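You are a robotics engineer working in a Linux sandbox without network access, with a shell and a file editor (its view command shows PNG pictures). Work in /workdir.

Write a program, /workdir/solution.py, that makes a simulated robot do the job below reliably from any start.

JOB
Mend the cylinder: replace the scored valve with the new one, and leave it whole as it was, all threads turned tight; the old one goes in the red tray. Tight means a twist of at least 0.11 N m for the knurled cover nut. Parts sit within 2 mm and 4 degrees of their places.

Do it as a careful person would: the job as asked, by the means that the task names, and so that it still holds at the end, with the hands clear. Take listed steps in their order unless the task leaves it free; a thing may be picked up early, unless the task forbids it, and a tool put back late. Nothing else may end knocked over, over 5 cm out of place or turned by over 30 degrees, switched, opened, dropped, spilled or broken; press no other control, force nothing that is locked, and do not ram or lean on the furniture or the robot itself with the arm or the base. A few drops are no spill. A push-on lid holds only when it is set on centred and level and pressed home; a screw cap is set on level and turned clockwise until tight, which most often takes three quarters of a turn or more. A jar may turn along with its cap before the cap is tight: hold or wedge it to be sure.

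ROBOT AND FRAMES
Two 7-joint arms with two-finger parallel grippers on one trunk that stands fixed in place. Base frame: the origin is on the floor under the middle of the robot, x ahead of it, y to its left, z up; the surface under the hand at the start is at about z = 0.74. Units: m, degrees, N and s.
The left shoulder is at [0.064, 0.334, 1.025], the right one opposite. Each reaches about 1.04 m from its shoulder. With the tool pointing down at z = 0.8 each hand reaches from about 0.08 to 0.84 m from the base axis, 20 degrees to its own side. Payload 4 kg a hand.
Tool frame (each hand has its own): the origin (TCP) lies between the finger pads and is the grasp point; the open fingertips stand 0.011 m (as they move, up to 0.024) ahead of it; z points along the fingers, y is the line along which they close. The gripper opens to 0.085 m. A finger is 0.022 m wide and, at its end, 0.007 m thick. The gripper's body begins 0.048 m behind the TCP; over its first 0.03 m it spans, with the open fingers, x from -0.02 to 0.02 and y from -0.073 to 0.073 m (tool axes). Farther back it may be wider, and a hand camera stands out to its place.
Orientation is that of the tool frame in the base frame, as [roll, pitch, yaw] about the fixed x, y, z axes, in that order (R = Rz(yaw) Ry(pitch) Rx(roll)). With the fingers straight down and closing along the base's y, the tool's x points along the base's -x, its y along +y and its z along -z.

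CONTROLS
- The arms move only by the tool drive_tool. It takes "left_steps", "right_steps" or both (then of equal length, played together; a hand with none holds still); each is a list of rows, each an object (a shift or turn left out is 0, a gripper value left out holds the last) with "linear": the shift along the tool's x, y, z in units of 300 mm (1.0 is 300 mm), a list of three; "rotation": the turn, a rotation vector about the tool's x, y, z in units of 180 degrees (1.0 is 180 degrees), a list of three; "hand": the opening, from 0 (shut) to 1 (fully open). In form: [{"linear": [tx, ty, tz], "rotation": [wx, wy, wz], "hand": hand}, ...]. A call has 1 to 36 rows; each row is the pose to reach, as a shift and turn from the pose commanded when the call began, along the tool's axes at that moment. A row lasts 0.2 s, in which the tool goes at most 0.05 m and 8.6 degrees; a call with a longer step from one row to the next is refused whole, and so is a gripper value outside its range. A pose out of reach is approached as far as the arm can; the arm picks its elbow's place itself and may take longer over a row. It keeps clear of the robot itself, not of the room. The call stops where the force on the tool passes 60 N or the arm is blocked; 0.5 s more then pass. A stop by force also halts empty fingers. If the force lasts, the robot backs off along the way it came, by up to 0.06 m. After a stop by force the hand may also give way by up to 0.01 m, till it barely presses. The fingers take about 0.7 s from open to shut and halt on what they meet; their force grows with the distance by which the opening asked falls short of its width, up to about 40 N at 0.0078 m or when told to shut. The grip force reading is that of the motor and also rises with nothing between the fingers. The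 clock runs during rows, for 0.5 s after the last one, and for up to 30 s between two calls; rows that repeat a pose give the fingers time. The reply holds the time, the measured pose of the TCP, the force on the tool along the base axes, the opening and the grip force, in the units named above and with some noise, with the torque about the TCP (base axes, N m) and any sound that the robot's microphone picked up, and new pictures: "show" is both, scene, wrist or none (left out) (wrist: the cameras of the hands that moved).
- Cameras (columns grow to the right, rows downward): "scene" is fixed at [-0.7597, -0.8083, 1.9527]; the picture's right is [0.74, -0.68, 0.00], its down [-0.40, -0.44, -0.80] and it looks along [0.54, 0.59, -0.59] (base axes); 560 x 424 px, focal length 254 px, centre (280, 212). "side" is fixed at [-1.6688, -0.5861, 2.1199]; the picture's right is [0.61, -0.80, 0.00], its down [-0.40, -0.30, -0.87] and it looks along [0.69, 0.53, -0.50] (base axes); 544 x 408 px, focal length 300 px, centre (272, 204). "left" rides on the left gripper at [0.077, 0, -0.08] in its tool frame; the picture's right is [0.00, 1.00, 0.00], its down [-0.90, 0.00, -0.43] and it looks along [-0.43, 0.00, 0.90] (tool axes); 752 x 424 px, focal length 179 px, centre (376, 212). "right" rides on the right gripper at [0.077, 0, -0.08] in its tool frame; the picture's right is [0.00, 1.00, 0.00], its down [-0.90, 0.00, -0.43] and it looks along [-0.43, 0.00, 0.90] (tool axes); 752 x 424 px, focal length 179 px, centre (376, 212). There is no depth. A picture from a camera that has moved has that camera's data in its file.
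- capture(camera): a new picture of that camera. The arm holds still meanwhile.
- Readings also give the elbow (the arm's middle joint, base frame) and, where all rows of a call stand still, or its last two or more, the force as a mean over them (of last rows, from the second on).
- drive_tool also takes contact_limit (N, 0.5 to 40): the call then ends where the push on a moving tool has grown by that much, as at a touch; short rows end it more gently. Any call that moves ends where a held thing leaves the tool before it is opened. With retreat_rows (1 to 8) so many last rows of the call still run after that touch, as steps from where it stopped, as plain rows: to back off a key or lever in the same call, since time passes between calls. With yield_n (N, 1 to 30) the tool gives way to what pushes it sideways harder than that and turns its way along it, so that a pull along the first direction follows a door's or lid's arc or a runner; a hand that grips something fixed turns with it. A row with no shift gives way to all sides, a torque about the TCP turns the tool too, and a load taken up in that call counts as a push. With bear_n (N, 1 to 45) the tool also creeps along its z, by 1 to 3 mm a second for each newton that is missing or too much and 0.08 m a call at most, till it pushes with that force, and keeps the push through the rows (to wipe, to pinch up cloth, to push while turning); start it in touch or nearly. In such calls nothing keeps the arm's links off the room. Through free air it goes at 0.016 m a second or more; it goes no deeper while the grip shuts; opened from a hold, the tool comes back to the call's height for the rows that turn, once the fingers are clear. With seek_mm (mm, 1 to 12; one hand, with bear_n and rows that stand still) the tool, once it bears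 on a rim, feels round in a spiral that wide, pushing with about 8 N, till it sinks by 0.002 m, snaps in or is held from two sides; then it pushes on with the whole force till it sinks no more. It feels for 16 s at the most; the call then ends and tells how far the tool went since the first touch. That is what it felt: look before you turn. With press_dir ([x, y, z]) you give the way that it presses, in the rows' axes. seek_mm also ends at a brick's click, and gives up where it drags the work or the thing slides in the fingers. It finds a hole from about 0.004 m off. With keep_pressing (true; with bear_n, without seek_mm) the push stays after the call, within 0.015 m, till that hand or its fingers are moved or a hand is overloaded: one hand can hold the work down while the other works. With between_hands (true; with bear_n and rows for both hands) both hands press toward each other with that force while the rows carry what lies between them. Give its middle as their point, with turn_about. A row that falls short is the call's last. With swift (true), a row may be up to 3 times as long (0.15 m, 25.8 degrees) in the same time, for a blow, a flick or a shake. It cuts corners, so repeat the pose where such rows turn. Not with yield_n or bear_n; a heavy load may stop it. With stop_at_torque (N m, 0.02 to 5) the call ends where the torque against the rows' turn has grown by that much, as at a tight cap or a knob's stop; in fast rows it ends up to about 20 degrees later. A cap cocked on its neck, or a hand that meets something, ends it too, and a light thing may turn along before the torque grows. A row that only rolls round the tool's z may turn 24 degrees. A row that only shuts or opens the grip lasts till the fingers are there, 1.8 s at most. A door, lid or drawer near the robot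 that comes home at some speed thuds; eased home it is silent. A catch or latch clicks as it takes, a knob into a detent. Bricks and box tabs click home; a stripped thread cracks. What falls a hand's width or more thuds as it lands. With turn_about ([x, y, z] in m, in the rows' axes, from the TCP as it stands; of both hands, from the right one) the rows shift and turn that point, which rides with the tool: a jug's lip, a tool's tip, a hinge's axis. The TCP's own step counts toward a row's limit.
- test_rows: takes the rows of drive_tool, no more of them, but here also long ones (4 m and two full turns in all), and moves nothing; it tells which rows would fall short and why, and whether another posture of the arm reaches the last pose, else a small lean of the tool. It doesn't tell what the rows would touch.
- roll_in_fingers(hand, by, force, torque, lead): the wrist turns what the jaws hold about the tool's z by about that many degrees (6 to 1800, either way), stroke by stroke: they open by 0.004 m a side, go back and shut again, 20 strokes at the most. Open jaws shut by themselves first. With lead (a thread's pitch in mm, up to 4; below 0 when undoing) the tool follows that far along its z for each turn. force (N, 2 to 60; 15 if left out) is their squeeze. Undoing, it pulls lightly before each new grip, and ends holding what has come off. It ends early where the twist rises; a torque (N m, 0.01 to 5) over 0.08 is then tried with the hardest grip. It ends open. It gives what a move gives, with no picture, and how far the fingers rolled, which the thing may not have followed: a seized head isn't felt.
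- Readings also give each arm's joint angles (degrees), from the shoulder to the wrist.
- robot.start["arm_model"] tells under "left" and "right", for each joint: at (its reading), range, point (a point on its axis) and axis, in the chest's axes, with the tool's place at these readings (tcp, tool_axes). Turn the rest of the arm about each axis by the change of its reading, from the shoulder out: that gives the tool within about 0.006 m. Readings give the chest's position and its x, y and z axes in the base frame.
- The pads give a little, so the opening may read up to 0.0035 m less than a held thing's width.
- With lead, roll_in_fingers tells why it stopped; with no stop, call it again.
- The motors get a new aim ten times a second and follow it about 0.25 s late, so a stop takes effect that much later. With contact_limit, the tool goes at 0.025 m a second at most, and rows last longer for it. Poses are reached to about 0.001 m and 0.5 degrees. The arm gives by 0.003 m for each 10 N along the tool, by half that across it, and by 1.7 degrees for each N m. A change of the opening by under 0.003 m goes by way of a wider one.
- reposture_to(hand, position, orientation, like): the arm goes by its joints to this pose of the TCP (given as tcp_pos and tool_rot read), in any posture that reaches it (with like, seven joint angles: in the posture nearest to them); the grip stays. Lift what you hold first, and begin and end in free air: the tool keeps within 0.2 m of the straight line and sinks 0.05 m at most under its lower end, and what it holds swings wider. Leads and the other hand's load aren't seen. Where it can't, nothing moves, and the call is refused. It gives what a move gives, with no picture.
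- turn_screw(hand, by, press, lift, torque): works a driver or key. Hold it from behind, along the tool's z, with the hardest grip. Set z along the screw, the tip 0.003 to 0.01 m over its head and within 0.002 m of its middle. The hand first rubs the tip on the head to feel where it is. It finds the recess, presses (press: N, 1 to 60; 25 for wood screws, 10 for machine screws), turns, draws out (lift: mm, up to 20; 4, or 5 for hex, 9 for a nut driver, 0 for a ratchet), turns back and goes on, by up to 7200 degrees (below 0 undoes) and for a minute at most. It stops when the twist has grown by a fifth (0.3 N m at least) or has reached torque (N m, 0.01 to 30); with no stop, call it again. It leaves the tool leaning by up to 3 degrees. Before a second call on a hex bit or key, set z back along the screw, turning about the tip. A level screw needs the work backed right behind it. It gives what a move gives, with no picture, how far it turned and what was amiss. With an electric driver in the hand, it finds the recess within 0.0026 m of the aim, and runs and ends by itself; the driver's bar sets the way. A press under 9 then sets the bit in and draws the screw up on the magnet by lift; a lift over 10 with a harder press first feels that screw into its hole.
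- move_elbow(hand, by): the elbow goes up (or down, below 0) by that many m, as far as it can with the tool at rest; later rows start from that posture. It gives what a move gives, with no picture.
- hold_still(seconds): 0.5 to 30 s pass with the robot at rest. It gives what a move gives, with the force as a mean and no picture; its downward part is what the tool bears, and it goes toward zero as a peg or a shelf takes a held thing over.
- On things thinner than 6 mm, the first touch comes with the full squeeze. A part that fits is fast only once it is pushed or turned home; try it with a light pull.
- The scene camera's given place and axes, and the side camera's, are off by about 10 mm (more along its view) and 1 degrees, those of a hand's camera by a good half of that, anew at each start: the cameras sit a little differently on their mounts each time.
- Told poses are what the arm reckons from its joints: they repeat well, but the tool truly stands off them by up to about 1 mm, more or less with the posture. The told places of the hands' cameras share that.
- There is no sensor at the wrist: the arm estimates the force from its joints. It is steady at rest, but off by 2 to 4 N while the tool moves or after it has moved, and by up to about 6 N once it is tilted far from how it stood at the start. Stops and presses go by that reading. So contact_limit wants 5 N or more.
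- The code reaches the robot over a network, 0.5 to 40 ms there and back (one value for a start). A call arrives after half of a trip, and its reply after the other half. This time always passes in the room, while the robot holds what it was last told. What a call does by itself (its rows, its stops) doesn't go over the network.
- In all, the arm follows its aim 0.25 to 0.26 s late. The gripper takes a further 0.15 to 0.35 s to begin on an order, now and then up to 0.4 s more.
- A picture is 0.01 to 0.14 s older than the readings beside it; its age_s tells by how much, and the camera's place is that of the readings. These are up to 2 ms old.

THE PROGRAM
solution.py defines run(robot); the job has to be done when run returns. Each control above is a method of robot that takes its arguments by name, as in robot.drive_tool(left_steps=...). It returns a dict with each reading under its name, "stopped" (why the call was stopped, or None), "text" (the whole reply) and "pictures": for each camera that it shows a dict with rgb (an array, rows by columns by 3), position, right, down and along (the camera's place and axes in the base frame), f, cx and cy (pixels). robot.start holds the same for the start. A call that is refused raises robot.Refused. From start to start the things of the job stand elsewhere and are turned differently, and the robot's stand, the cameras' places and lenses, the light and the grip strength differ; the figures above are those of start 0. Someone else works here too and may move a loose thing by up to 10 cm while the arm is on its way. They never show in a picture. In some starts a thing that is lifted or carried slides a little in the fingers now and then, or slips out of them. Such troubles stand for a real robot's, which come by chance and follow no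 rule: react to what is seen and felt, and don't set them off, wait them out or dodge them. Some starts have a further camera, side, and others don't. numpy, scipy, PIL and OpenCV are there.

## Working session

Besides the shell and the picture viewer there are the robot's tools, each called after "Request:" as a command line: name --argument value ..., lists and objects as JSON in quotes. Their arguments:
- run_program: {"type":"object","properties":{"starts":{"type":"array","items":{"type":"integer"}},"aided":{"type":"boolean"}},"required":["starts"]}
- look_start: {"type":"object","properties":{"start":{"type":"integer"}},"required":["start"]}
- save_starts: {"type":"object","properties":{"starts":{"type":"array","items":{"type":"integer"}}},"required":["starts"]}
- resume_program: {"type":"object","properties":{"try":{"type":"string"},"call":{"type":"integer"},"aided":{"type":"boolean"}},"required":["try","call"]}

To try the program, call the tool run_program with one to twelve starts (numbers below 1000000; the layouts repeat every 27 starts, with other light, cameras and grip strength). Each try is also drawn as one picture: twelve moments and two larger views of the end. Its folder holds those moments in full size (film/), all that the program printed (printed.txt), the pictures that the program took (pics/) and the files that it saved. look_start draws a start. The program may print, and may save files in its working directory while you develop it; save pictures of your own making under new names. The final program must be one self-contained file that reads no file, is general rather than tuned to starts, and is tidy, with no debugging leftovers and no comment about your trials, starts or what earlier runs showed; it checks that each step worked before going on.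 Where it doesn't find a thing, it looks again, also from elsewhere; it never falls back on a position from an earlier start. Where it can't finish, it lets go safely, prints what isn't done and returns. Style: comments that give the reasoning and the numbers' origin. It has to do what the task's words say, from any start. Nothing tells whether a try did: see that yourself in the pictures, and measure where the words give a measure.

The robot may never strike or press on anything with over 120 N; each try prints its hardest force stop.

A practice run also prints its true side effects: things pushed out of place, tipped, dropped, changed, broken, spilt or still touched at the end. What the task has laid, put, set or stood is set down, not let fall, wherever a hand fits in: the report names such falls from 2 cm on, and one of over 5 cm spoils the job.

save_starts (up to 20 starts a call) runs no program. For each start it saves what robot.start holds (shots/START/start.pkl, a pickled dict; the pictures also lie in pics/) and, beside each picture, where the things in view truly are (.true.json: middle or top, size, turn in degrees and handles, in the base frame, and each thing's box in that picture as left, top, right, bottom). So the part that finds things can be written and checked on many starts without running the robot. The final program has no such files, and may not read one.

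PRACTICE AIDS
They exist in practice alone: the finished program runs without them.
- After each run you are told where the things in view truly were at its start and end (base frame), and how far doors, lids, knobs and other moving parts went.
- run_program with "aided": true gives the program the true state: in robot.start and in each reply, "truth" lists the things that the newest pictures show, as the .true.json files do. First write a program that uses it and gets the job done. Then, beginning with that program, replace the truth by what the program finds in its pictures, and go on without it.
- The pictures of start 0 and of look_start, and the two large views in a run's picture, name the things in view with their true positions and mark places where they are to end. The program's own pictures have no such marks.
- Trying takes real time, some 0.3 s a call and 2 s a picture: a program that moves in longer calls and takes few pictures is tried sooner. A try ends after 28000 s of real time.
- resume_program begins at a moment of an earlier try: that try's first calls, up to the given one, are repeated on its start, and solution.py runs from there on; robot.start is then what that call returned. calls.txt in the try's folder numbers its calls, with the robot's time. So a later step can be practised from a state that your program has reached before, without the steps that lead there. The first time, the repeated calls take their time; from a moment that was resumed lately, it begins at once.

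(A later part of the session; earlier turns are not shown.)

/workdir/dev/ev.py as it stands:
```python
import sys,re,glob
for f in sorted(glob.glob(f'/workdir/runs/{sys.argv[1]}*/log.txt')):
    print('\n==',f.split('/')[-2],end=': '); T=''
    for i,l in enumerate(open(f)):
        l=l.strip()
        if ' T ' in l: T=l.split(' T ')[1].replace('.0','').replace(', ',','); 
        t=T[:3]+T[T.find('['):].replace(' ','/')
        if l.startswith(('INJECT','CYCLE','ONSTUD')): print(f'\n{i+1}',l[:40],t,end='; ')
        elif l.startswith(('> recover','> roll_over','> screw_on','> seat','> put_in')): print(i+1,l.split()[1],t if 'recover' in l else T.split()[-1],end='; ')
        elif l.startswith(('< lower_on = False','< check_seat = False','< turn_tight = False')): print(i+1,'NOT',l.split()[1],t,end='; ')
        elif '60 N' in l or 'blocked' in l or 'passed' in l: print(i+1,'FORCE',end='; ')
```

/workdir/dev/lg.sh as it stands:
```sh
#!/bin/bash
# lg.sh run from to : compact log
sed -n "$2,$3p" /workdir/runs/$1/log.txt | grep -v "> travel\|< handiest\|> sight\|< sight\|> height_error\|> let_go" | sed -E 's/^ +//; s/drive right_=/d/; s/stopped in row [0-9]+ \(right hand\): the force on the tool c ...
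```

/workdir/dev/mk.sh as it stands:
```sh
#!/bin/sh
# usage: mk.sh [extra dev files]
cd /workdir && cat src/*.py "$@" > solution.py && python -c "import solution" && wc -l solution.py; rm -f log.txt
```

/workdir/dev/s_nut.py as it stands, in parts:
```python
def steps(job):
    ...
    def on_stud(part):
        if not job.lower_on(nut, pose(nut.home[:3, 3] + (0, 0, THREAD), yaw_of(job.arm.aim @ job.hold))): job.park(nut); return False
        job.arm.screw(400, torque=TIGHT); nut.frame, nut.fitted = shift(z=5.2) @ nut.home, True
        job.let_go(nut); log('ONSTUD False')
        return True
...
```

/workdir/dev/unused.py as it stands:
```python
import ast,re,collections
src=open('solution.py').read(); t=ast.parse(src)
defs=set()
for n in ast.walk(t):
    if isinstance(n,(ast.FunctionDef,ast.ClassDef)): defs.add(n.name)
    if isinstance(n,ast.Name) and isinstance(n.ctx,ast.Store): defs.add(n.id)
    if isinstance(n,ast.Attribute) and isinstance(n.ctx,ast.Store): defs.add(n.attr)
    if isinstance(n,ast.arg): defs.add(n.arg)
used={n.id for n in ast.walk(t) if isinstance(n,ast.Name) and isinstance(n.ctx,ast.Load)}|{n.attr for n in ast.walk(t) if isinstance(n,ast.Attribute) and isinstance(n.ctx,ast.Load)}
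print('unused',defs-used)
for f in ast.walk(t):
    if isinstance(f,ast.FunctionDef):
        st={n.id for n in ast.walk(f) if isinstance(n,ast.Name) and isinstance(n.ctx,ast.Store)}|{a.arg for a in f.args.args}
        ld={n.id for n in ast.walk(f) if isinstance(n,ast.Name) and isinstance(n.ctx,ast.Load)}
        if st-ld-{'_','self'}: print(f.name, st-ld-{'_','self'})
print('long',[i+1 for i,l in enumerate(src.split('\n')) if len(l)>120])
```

Request:
run_program --starts '[2,5,13,17,22,25]' --aided true

```text
start 2: the program ran to its end; ended at 2257 s after 1242 calls; force stops 0; side effects: none; picture: runs/028_start2/film.png
truly, at the start (base frame, m): new valve middle [0.5, -0.276, 0.75], turned 70.0 degrees; steam chest cover middle [0.55, -0.47, 0.847], turned -90.0 degrees; knurled cover nut middle [0.517, -0.428, 0.846], turned -90.0 degrees; knurled cover nut middle [0.584, -0.428, 0.846], turned -90.0 degrees; knurled cover nut middle [0.517, -0.511, 0.846], turned -90.0 degrees; knurled cover nut middle [0.584, -0.511, 0.846], turned -90.0 degrees; worn tray top [0.545, -0.645, 0.744], turned -90.0 degrees; red tray middle [0.545, -0.645, 0.751], turned -90.0 degrees; ashpan middle [0.531, -0.104, 0.766], turned -90.0 degrees; steam chest leaflet middle [0.813, -0.507, 0.873], turned -74.0 degrees
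truly, at the end (base frame, m): new valve middle [0.421, -0.511, 0.75], turned 135.0 degrees; steam chest cover middle [0.55, -0.47, 0.847], turned -90.0 degrees; knurled cover nut middle [0.517, -0.428, 0.846], turned -90.0 degrees; knurled cover nut middle [0.584, -0.428, 0.846], turned -90.0 degrees; knurled cover nut middle [0.517, -0.511, 0.846], turned -90.0 degrees; knurled cover nut middle [0.584, -0.511, 0.851], turned 45.0 degrees; worn tray top [0.545, -0.645, 0.744], turned -90.0 degrees; red tray middle [0.545, -0.645, 0.751], turned -90.0 degrees; firebar middle [0.474, 0.3, 0.761], turned -90.0 degrees; firebar middle [0.496, 0.3, 0.761], turned -90.0 degrees; firebar middle [0.518, 0.3, 0.761], turned -90.0 degrees; firebar middle [0.54, 0.3, 0.761], turned -90.0 degrees; firebar middle [0.562, 0.3, 0.761], turned -90.0 degrees; firebar rest middle [0.551, 0.3, 0.752], turned -90.0 degrees; damper middle [0.661, 0.172, 0.754], turned -90.0 degrees; steam chest leaflet middle [0.813, -0.507, 0.873], turned -74.0 degrees
Nut 1 has slipped from the fingers.
Nut 1 has slipped from the fingers.
The new valve has slipped from the fingers.
The new valve has slipped from the fingers.
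The new valve has slipped from the fingers.
Done: the new valve is fitted, the four nuts are tight, and the scored valve is in the red tray.

start 5: the program ran to its end; ended at 1394 s after 630 calls; force stops 0; side effects: none; picture: runs/028_start5/film.png
truly, at the start (base frame, m): new valve middle [0.345, -0.471, 0.75], turned 156.0 degrees; steam chest cover middle [0.55, -0.47, 0.847], turned -90.0 degrees; knurled cover nut middle [0.517, -0.428, 0.846], turned -90.0 degrees; knurled cover nut middle [0.584, -0.428, 0.846], turned -90.0 degrees; knurled cover nut middle [0.517, -0.511, 0.846], turned -90.0 degrees; knurled cover nut middle [0.584, -0.511, 0.846], turned -90.0 degrees; worn tray top [0.545, -0.645, 0.744], turned -90.0 degrees; red tray middle [0.545, -0.645, 0.751], turned -90.0 degrees; ashpan middle [0.531, -0.104, 0.766], turned -90.0 degrees; steel fire arch middle [0.666, 0.078, 0.763], turned 0.0 degrees
truly, at the end (base frame, m): new valve middle [0.421, -0.512, 0.75], turned 120.0 degrees; steam chest cover middle [0.55, -0.47, 0.847], turned -90.0 degrees; knurled cover nut middle [0.517, -0.428, 0.846], turned -90.0 degrees; knurled cover nut middle [0.584, -0.428, 0.846], turned -90.0 degrees; knurled cover nut middle [0.517, -0.511, 0.851], turned 125.0 degrees; knurled cover nut middle [0.584, -0.511, 0.846], turned -90.0 degrees; worn tray top [0.545, -0.645, 0.744], turned -90.0 degrees; red tray middle [0.545, -0.645, 0.751], turned -90.0 degrees; firebar middle [0.474, 0.3, 0.761], turned -90.0 degrees; firebar middle [0.496, 0.3, 0.761], turned -90.0 degrees; firebar middle [0.518, 0.3, 0.761], turned -90.0 degrees; firebar middle [0.54, 0.3, 0.761], turned -90.0 degrees; firebar middle [0.562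, 0.3, 0.761], turned -90.0 degrees; steam chest leaflet middle [0.82, -0.596, 0.873], turned -93.0 degrees; firebar rest middle [0.551, 0.3, 0.752], turned -90.0 degrees; damper middle [0.661, 0.172, 0.754], turned -90.0 degrees
Nut 3 has slipped from the fingers.
Nut 3 has slipped from the fingers.
Nut 3 has slipped from the fingers.
The new valve has slipped from the fingers.
Nut 3 has slipped from the fingers.
Done: the new valve is fitted, the four nuts are tight, and the scored valve is in the red tray.

start 13: the program ran to its end; ended at 1811 s after 794 calls; force stops 0; side effects: none; picture: runs/028_start13/film.png
truly, at the start (base frame, m): new valve middle [0.419, -0.428, 0.75], turned -7.0 degrees; steam chest cover middle [0.55, -0.47, 0.847], turned -90.0 degrees; knurled cover nut middle [0.516, -0.428, 0.846], turned -90.0 degrees; knurled cover nut middle [0.583, -0.429, 0.846], turned -90.0 degrees; knurled cover nut middle [0.517, -0.511, 0.846], turned -90.0 degrees; knurled cover nut middle [0.584, -0.512, 0.846], turned -90.0 degrees; worn tray top [0.545, -0.645, 0.744], turned -90.0 degrees; ashpan middle [0.531, -0.104, 0.766], turned -90.0 degrees; steel fire arch middle [0.666, 0.078, 0.763], turned 0.0 degrees; copper fire ring middle [0.683, -0.1, 0.752], turned -90.0 degrees; damper middle [0.661, 0.171, 0.754], turned -90.0 degrees; grate leaflet middle [0.885, 0.1, 0.873], turned -90.0 degrees; firebar middle [0.54, 0.3, 0.761], turned -90.0 degrees; firebar middle [0.562, 0.3, 0.761], turned -90.0 degrees; firebar middle [0.518, 0.3, 0.761], turned -90.0 degrees; red tray middle [0.545, -0.645, 0.751], turned -90.0 degrees
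truly, at the end (base frame, m): new valve middle [0.423, -0.515, 0.75], turned -60.0 degrees; steam chest cover middle [0.55, -0.47, 0.847], turned -90.0 degrees; knurled cover nut middle [0.516, -0.428, 0.846], turned -90.0 degrees; knurled cover nut middle [0.583, -0.429, 0.846], turned -90.0 degrees; knurled cover nut middle [0.517, -0.511, 0.846], turned -90.0 degrees; knurled cover nut middle [0.583, -0.511, 0.846], turned 24.0 degrees; worn tray top [0.545, -0.645, 0.744], turned -90.0 degrees; red tray middle [0.545, -0.645, 0.751], turned -90.0 degrees; steam chest leaflet middle [0.86, -0.501, 0.873], turned -86.0 degrees; firebar middle [0.474, 0.3, 0.761], turned -90.0 degrees; firebar middle [0.496, 0.3, 0.761], turned -90.0 degrees; firebar middle [0.518, 0.3, 0.761], turned -90.0 degrees; firebar middle [0.54, 0.3, 0.761], turned -90.0 degrees; firebar middle [0.562, 0.3, 0.761], turned -90.0 degrees; firebar rest middle [0.551, 0.3, 0.752], turned -90.0 degrees; damper middle [0.661, 0.171, 0.754], turned -90.0 degrees
Nut 1 has slipped from the fingers.
Nut 1 has slipped from the fingers.
The new valve has slipped from the fingers.
Nut 1 has slipped from the fingers.
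Nut 1 has slipped from the fingers.
Nut 1 has slipped from the fingers.
Nut 1 has slipped from the fingers.
Done: the new valve is fitted, the four nuts are tight, and the scored valve is in the red tray.

start 17: the program ran to its end; ended at 1372 s after 638 calls; force stops 0; side effects: none; picture: runs/028_start17/film.png
truly, at the start (base frame, m): new valve middle [0.521, -0.319, 0.75], turned -20.0 degrees; steam chest cover middle [0.55, -0.47, 0.847], turned -90.0 degrees; knurled cover nut middle [0.517, -0.428, 0.846], turned -90.0 degrees; knurled cover nut middle [0.584, -0.428, 0.846], turned -90.0 degrees; knurled cover nut middle [0.517, -0.511, 0.846], turned -90.0 degrees; knurled cover nut middle [0.584, -0.511, 0.846], turned -90.0 degrees; worn tray top [0.545, -0.645, 0.744], turned -90.0 degrees; ashpan middle [0.531, -0.104, 0.766], turned -90.0 degrees; steel fire arch middle [0.666, 0.078, 0.763], turned 0.0 degrees
truly, at the end (base frame, m): new valve middle [0.424, -0.516, 0.75], turned -60.0 degrees; steam chest cover middle [0.55, -0.47, 0.847], turned -90.0 degrees; knurled cover nut middle [0.517, -0.428, 0.846], turned -90.0 degrees; knurled cover nut middle [0.584, -0.428, 0.846], turned -90.0 degrees; knurled cover nut middle [0.517, -0.512, 0.846], turned 10.0 degrees; knurled cover nut middle [0.584, -0.511, 0.846], turned -90.0 degrees; worn tray top [0.545, -0.645, 0.744], turned -90.0 degrees; red tray middle [0.545, -0.645, 0.751], turned -90.0 degrees; steam chest leaflet middle [0.785, -0.476, 0.873], turned -86.0 degrees; firebar middle [0.474, 0.3, 0.761], turned -90.0 degrees; firebar middle [0.496, 0.3, 0.761], turned -90.0 degrees; firebar middle [0.518, 0.3, 0.761], turned -90.0 degrees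; firebar middle [0.54, 0.3, 0.761], turned -90.0 degrees; firebar middle [0.562, 0.3, 0.761], turned -90.0 degrees; firebar rest middle [0.551, 0.3, 0.752], turned -90.0 degrees; damper middle [0.661, 0.172, 0.754], turned -90.0 degrees
Nut 3 has slipped from the fingers.
Nut 3 has slipped from the fingers.
The new valve has slipped from the fingers.
Nut 3 has slipped from the fingers.
Nut 3 has slipped from the fingers.
Nut 3 has slipped from the fingers.
Nut 3 has slipped from the fingers.
Done: the new valve is fitted, the four nuts are tight, and the scored valve is in the red tray.

start 22: the program ran to its end; ended at 1924 s after 952 calls; force stops 0; side effects: none; picture: runs/028_start22/film.png
truly, at the start (base frame, m): new valve middle [0.559, -0.348, 0.75], turned -119.0 degrees; steam chest cover middle [0.55, -0.47, 0.847], turned -90.0 degrees; knurled cover nut middle [0.516, -0.428, 0.846], turned -90.0 degrees; knurled cover nut middle [0.583, -0.429, 0.846], turned -90.0 degrees; knurled cover nut middle [0.517, -0.511, 0.846], turned -90.0 degrees; knurled cover nut middle [0.584, -0.512, 0.846], turned -90.0 degrees; worn tray top [0.556, -0.613, 0.744], turned -81.0 degrees; ashpan middle [0.531, -0.104, 0.766], turned -90.0 degrees; red tray middle [0.556, -0.613, 0.751], turned -81.0 degrees; steel fire arch middle [0.666, 0.078, 0.763], turned 0.0 degrees
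truly, at the end (base frame, m): new valve middle [0.42, -0.512, 0.75], turned 120.0 degrees; steam chest cover middle [0.55, -0.47, 0.847], turned -90.0 degrees; knurled cover nut middle [0.516, -0.428, 0.846], turned -90.0 degrees; knurled cover nut middle [0.583, -0.429, 0.846], turned 53.0 degrees; knurled cover nut middle [0.517, -0.511, 0.846], turned -90.0 degrees; knurled cover nut middle [0.584, -0.512, 0.846], turned -90.0 degrees; worn tray top [0.556, -0.613, 0.744], turned -81.0 degrees; steam chest leaflet middle [0.839, -0.422, 0.873], turned -82.0 degrees; firebar middle [0.474, 0.3, 0.761], turned -90.0 degrees; red tray middle [0.556, -0.613, 0.751], turned -81.0 degrees; firebar middle [0.496, 0.3, 0.761], turned -90.0 degrees; firebar middle [0.518, 0.3, 0.761], turned -90.0 degrees; firebar middle [0.54, 0.3, 0.761], turned -90.0 degrees; firebar middle [0.562, 0.3, 0.761], turned -90.0 degrees; firebar rest middle [0.551, 0.3, 0.752], turned -90.0 degrees; ashpan middle [0.531, -0.104, 0.766], turned -90.0 degrees
Nut 4 has slipped from the fingers.
Nut 4 has slipped from the fingers.
Nut 4 has slipped from the fingers.
The new valve has slipped from the fingers.
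The new valve has slipped from the fingers.
Nut 4 has slipped from the fingers.
Nut 4 has slipped from the fingers.
Done: the new valve is fitted, the four nuts are tight, and the scored valve is in the red tray.

start 25: the program ran to its end; ended at 1655 s after 795 calls; force stops 0; side effects: none; picture: runs/028_start25/film.png
truly, at the start (base frame, m): new valve middle [0.433, -0.364, 0.75], turned -46.0 degrees; steam chest cover middle [0.55, -0.47, 0.847], turned -90.0 degrees; knurled cover nut middle [0.516, -0.428, 0.846], turned -90.0 degrees; knurled cover nut middle [0.583, -0.429, 0.846], turned -90.0 degrees; knurled cover nut middle [0.517, -0.511, 0.846], turned -90.0 degrees; knurled cover nut middle [0.584, -0.512, 0.846], turned -90.0 degrees; worn tray top [0.545, -0.645, 0.744], turned -90.0 degrees; red tray middle [0.545, -0.645, 0.751], turned -90.0 degrees; ashpan middle [0.531, -0.104, 0.766], turned -90.0 degrees; steam chest leaflet middle [0.776, -0.531, 0.873], turned -93.0 degrees; steel fire arch middle [0.666, 0.078, 0.763], turned 0.0 degrees
truly, at the end (base frame, m): new valve middle [0.421, -0.512, 0.75], turned 120.0 degrees; steam chest cover middle [0.55, -0.47, 0.847], turned -90.0 degrees; knurled cover nut middle [0.516, -0.428, 0.846], turned -90.0 degrees; knurled cover nut middle [0.583, -0.428, 0.851], turned 68.0 degrees; knurled cover nut middle [0.517, -0.511, 0.846], turned -90.0 degrees; knurled cover nut middle [0.584, -0.512, 0.846], turned -90.0 degrees; worn tray top [0.545, -0.645, 0.744], turned -90.0 degrees; steam chest leaflet middle [0.776, -0.531, 0.873], turned -93.0 degrees; firebar middle [0.474, 0.3, 0.761], turned -90.0 degrees; firebar middle [0.496, 0.3, 0.761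], turned -90.0 degrees; firebar middle [0.518, 0.3, 0.761], turned -90.0 degrees; firebar middle [0.54, 0.3, 0.761], turned -90.0 degrees; red tray middle [0.545, -0.645, 0.751], turned -90.0 degrees; firebar middle [0.562, 0.3, 0.761], turned -90.0 degrees; firebar rest middle [0.551, 0.3, 0.752], turned -90.0 degrees; ashpan middle [0.531, -0.104, 0.766], turned -90.0 degrees
Nut 4 has slipped from the fingers.
Nut 4 has slipped from the fingers.
The new valve has slipped from the fingers.
Nut 4 has slipped from the fingers.
Done: the new valve is fitted, the four nuts are tight, and the scored valve is in the red tray.
```

```bash
cd /workdir && dev/mk.sh; python dev/ev.py 028 | sed -E 's/INJECT \[[^]]*\] [^;]*;/INJ/; s/CYCLE ([a-z]+)[^;]*;/CYC/; s/ONSTUD False/ON/; s/recover/rec/g; s/roll_over/roll/g; s/knu//g' | tr '\n' ' ' | sed 's/==/\n==/g' | cut -c1-1500
```

```text
1359 solution.py
 
== 028_start13:  166 INJ 168 rec [515,-512,858]/-19/1;  407 CYC  450 INJ 452 rec [583,-512,852]/-61/0;  548 ON [584,-511,851]/-24/0;  549 CYC  667 INJ 669 rec [517,-511,846]/-90/0;  812 CYC  838 INJ 840 rec [516,-428,846]/-90/0; 933 roll 90; 985 rec [386,-329,746]/-112/0;  1112 CYC  1215 INJ 1217 rec [583,-511,852]/-142/0;  1315 ON [583,-511,851]/-94/0;  1316 CYC  1337 INJ 1339 rec [516,-428,846]/-90/0; 1424 roll 90; 1473 rec [386,-329,750]/68/166;  1610 CYC  1647 INJ 1649 rec ste[550,-470,847]/-90/0; 1732 rec [515,-475,846]/68/180;  1887 ON [583,-511,846]/24/180;  1888 CYC  
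== 028_start17:  166 INJ 168 rec ste[550,-470,847]/-90/0;  375 CYC  415 INJ 417 rec ste[550,-470,847]/-90/0;  630 ON [517,-511,851]/-179/0;  631 CYC  684 INJ 686 rec new[420,-517,750]/-66/0;  821 CYC  844 INJ 846 rec ste[550,-470,847]/-90/0; 952 rec [517,-428,846]/-90/0; 1074 rec [517,-428,846]/-90/0;  1206 CYC  1240 INJ 1242 rec ste[550,-470,847]/-90/0;  1457 ON [517,-512,846]/10/180;  1458 CYC  
== 028_start2:  164 INJ 166 rec [517,-511,846]/-90/0; 451 roll 90; 531 rec [403,-489,746]/83/0;  692 CYC 731 rec [423,-514,746]/97/0;  843 INJ 845 rec [557,-512,846]/89/0;  957 ON [584,-511,851]/45/0;  958 CYC  997 INJ 999 rec [517,-428,846]/-90/0; 1107 roll 110; 1115 rec [517,-428,846]/-90/0; 1242 roll 110; 1358 rec new[368,-481,750]/-33/0; 1733 rec [517,-511,846]/-90/0; 1945 roll 180; 2123 rec new[368,-481,750]/60/0;  2287 CYC  
== 028_start22:  156 INJ 158 rec [517,-511,846]/-90/0; 426 roll 90; 505 rec [369,-491,746]/-143/0;  640 CYC  744 INJ 746 rec [569,-434,847]/-55/90; 922 roll 90; 930 rec [517,-511,846]/-90/0;  1058 ON [583,-429,851]/63/0;  1059 CYC  1095 INJ 1097 rec [516,-428,846]/-90/0; 1284 rec [516,-428,846]/-90/0;  1421 CYC  1444 INJ 1446 rec [516,-428,846]/-90/0; 1705 roll 89; 1771 rec [387,-331,753]/114/166;  1905 CYC  1944 INJ 1946 rec [516,-428,846]/-90/0;  2157 ON [583,-429,846]/53/180;  2158 CYC  
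== 028_start25:  162 INJ 164 rec [570,-436,846]/21/0;  330 CYC  370 INJ 372 rec ste[550,-470,847]/-90/0; 652 roll 89; 731 rec [365,-488,747]/60/90; 825 roll 90; 886 rec [365,-487,746]/-53/0;  1130 ON [583,-428,851]/-125/0;  1131 CYC  1168 INJ 1170 rec [516,-428,846]/-90/0;  1308 CYC  1350 CYC  1391 INJ 1393 rec [516,-428,846]/-90/0; 1499 roll 90; 1564 rec [390,-331,746]/112/0;  1690 ON [583,-428,851]/68/0;  1691 CYC  
== 028_start5:  166 INJ 168 rec ste[550,-470,847]/-90/0; 444 roll 90; 510 rec [426,-415,746]/-37/0; 637 rec [424,-513,746]/-37/0;  955 CYC  1003 INJ 1005 rec [517,-511,852]/-91/0;  1099 ON [517,-511,851]/-47/0;  1100 CYC  1149 INJ 1151 rec new[422,-512,750]/124/0;  1283 CYC  1326 CYC  1371 INJ 1373 rec [517,-511,852]/46/0;  1466 ON [517,-511,851]/125/0;  1467 CYC 
```

```bash
cd /workdir && S='s/ j -?[0-9.]+ -?[0-9.]+ E -?[0-9]+ -?[0-9]+//; s/ Mz [-0-9.]+//'; dev/lg.sh 028_start2 712 732 220 | sed -E "$S" | cut -c1-170; echo; dev/lg.sh 028_start5 626 638 220 | sed -E "$S" | cut -c1-170; echo; dev/lg.sh 028_start13 1434 1474 220 | sed -E "$S" | cut -c1-150 | grep -v "contac=12" | awk 'NR<5||NR>10'
```

```text
#337 move_ by=0.3 [423.3,-513.2,904.7] [-179.9,-0.1,100.2] F [-0.6,1.5,-1.6] w 23.7 0 T knurled [517,-511,846] -90 0
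#338 d23 contac=12 [422.8,-513.8,804.7] [179.9,0.2,100.2] F [-0.3,-0.2,-1.1] w 23.7 0 T knurled [423,-514,746] 97 0
#339 d5 contac=12 [422.9,-511.9,790.8] [-179.7,0.3,99.9] F [-0.7,0.8,-1.4] w 23.7 0.1 T knurled [423,-514,746] 97 0
#340 d3 [422.9,-511.9,790.8] [-179.7,0.3,99.9] F [-1,0.8,-1.3] w 23.7 0.1 T knurled [423,-514,746] 97 0
#341 d3 contac=8 [423.8,-512.6,790.6] [-179.7,0.3,99.9] F [0.1,1.2,-1] w 23.7 0 T knurled [423,-514,746] 97 0
< aim_at = [<422.7 -513.3 765.7 y100.1 t180> 15.60]
#342 capture T knurled [423,-514,746] 97 0
< search NUT [V] <422.7 -513.3 739.9 y55.1 t0> 14 2 [0] = [[<423.1 -513.4 739.9 y67 t0> 0.69]]
> aim_at nut 1
#343 d3 [423,-514.6,788.7] [179.7,-0.2,97.1] F [-0.4,0,-2.3] w 23.7 0.2 T knurled [423,-514,746] 97 0
#344 d3 contac=8 [423.1,-514.6,788.8] [179.6,-0.2,97.1] F [-0.5,-0.4,-2.5] w 23.7 0 T knurled [423,-514,746] 97 0
< aim_at = [<423.1 -513.4 765.7 y97 t180> 15.58]
#345 d8 contac=8 [423.5,-512,774.4] [179.9,0.2,97.1] F [-0.5,-0.3,-1.3] w 23.7 0.1 T knurled [423,-514,746] 97 0
#346 d1 [423.5,-512.1,774.4] [179.9,0.2,97.1] F [-0.4,-0.3,-1.3] w 23.7 0.1 T knurled [423,-514,746] 97 0
#347 d6 contac=20 [423.4,-514.4,789.9] [-179.7,-0.1,97.1] F [0.4,0.9,-2.5] w 23.7 0.1 T knurled [423,-514,746] 97 0
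> recover nut 1
#348 d10 [423.9,-513.9,904.8] [-179.7,-0.1,97.1] F [-0.4,0.4,-1.1] w 23.7 0 T knurled [517,-511,846] -90 0

> best_way_down nut 3 [[422.2,-514.2,740.4]]
< best_way_down = <422.3 -513.8 766.2 y-105 t179.8>
#289 d6 [425.9,-415.3,905.1] [-180,-0.1,-97.3] F [-0.4,0.9,-1.4] w 14.7 44.1 T knurled [426,-415,885] -28 0
#290 d6 [422.7,-513.7,905] [-179.9,0,-105] F [-0.6,0.7,-1.3] w 14.7 44 T knurled [423,-513,885] -36 0
#291 capture T knurled [423,-513,885] -36 0
> set_down nut 3 <422.3 -513.8 766.2 y-105 t179.8>
> touch_down <422.3 -513.8 766.2 y-105 t179.8>
#292 d23 contac=12 [422.9,-513.9,823.9] [-179.9,0,-105] F [0.7,-0.2,-0.8] w 0 32.2 stopped in row 18 (right hand): the held thing left the tool; the commanded pose is now
> recover nut 3
#293 d8 [422.3,-513.9,905.6] [-179.9,0,-105] F [-0.1,-0.8,-1.3] w 0 32 T knurled [517,-428,846] -90 0

#601 d19 contac=8 [387.1,-330.5,766.2] [-179.9,2.9,-89.9] F [-1.5,1,1.1] w 14.7 28.6 TOUCHnow T knurled [386,-330,748] -6 87
#602 d1 [387.1,-330.5,766.1] [-179.9,2.9,-89.9] F [-1.6,0.8,0.6] w 22.7 0 T knurled [386,-329,747] 1 90
#603 d3 contac=8 [386.7,-327.4,765.4] [179.8,2.7,-90.3] F [-1.7,0.9,0.3] w 22.7 0.1 T knurled [386,-329,747] 1 90
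#604 d3 contac=8 [386.6,-329.2,766.5] [179.9,7,-90.2] F [-1.4,0.8,-0.5] w 22.7 0.1 T knurled [386,-329,747] 1 90
#611 d3 contac=8 [386.1,-340.9,766.9] [-179.8,37.9,-89.8] F [-0.9,1.3,-0.2] w 22.7 0.1 T knurled [386,-329,747] 1 90
#612 d1 [386.1,-341,767.1] [-179.8,37.9,-89.8] F [-0.9,1.3,0.2] w 14.7 28.8 T knurled [386,-329,747] 0 90
> set_down nut 1 <386.1 -313.4 763.7 y-89.8 t141.9>
> touch_down <386.1 -313.4 763.7 y-89.8 t141.9>
#613 d5 [386.4,-341,849.8] [179.9,38,-90] F [-1.3,0.9,-0.2] w 14.7 28.2 T knurled [386,-329,830] 0 90
#614 d4 [387.2,-341.2,904.8] [179.9,38,-90] F [-1.2,1.8,-0.5] w 14.7 28.9 T knurled [386,-329,885] 0 90
#615 d5 [386.7,-341.2,905] [179.9,15.2,-90.2] F [-1.2,0.4,-0.7] w 14.7 28.5 T knurled [386,-338,882] 45 113
#616 d4 [386.9,-340.8,904.5] [179.9,0.2,-89.9] F [-0.3,0.6,-0.9] w 14.7 28.5 T knurled [386,-344,882] 57 128
#617 d3 [386.2,-312.7,904.7] [179.9,-0.1,-89.9] F [-1.2,0.3,0.4] w 14.7 28.4 T knurled [385,-316,882] 58 128
#618 d5 [386.7,-313.1,905] [-179.9,-22.7,-89.7] F [-1.6,-0.1,0.3] w 14.7 28.3 T knurled [386,-325,885] 66 151
#619 d4 [386.2,-313.7,905.2] [179.9,-38.5,-89.7] F [-2.6,0.9,-1.1] w 14.7 28.4 T knurled [386,-331,889] 68 166
#628 d5 contac=8 [386.2,-313.1,781.8] [179.9,-38.1,-89.7] F [-1.4,2.9,-0.7] w 14.7 29 T knurled [386,-330,766] 68 166
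#629 d5 contac=8 [385.8,-313.2,776.4] [179.9,-38.1,-89.7] F [-1.7,2.3,0] w 14.7 28.8 T knurled [385,-330,760] 68 166
#630 d5 contac=8 [386.1,-313.2,770.7] [179.9,-38.1,-89.8] F [-1.2,1.5,-0.3] w 14.7 29.1 T knurled [385,-330,755] 68 166
#631 d5 contac=8 [386,-312.9,765.5] [180,-38.2,-89.8] F [-1.5,1.2,3.4] w 14.7 29 T knurled [385,-330,750] 68 166
#632 d5 contac=8 [386.1,-312.5,765.6] [180,-38.1,-89.8] F [-0.8,1.6,0.3] w 14.7 28.7 TOUCHnow l T knurled [386,-329,750] 68 166
#633 d1 [386.1,-312.7,765.6] [180,-38.1,-89.8] F [-0.7,1.8,0.2] w 23.2 0 
#634 d5 [385.8,-298,784.4] [180,-38.1,-89.8] F [-1.4,1.6,-1.2] w 23.2 0.1 
< set_down = False
> recover nut 1
#635 d5 [386.6,-298.3,824.4] [180,-38.1,-89.8] F [-2.3,1.5,-1.5] w 23.2 0.1 
```

```bash
cd /workdir && dev/mk.sh && cmp solution.py old/solution_027.py && wc -l solution.py && python dev/unused.py; grep -n "truth\|open(\|imwrite\|pickle" solution.py | head
```

```text
1359 solution.py
1359 solution.py
unused {'run', '_'}
dark {'saturation', 'hue'}
long []
```

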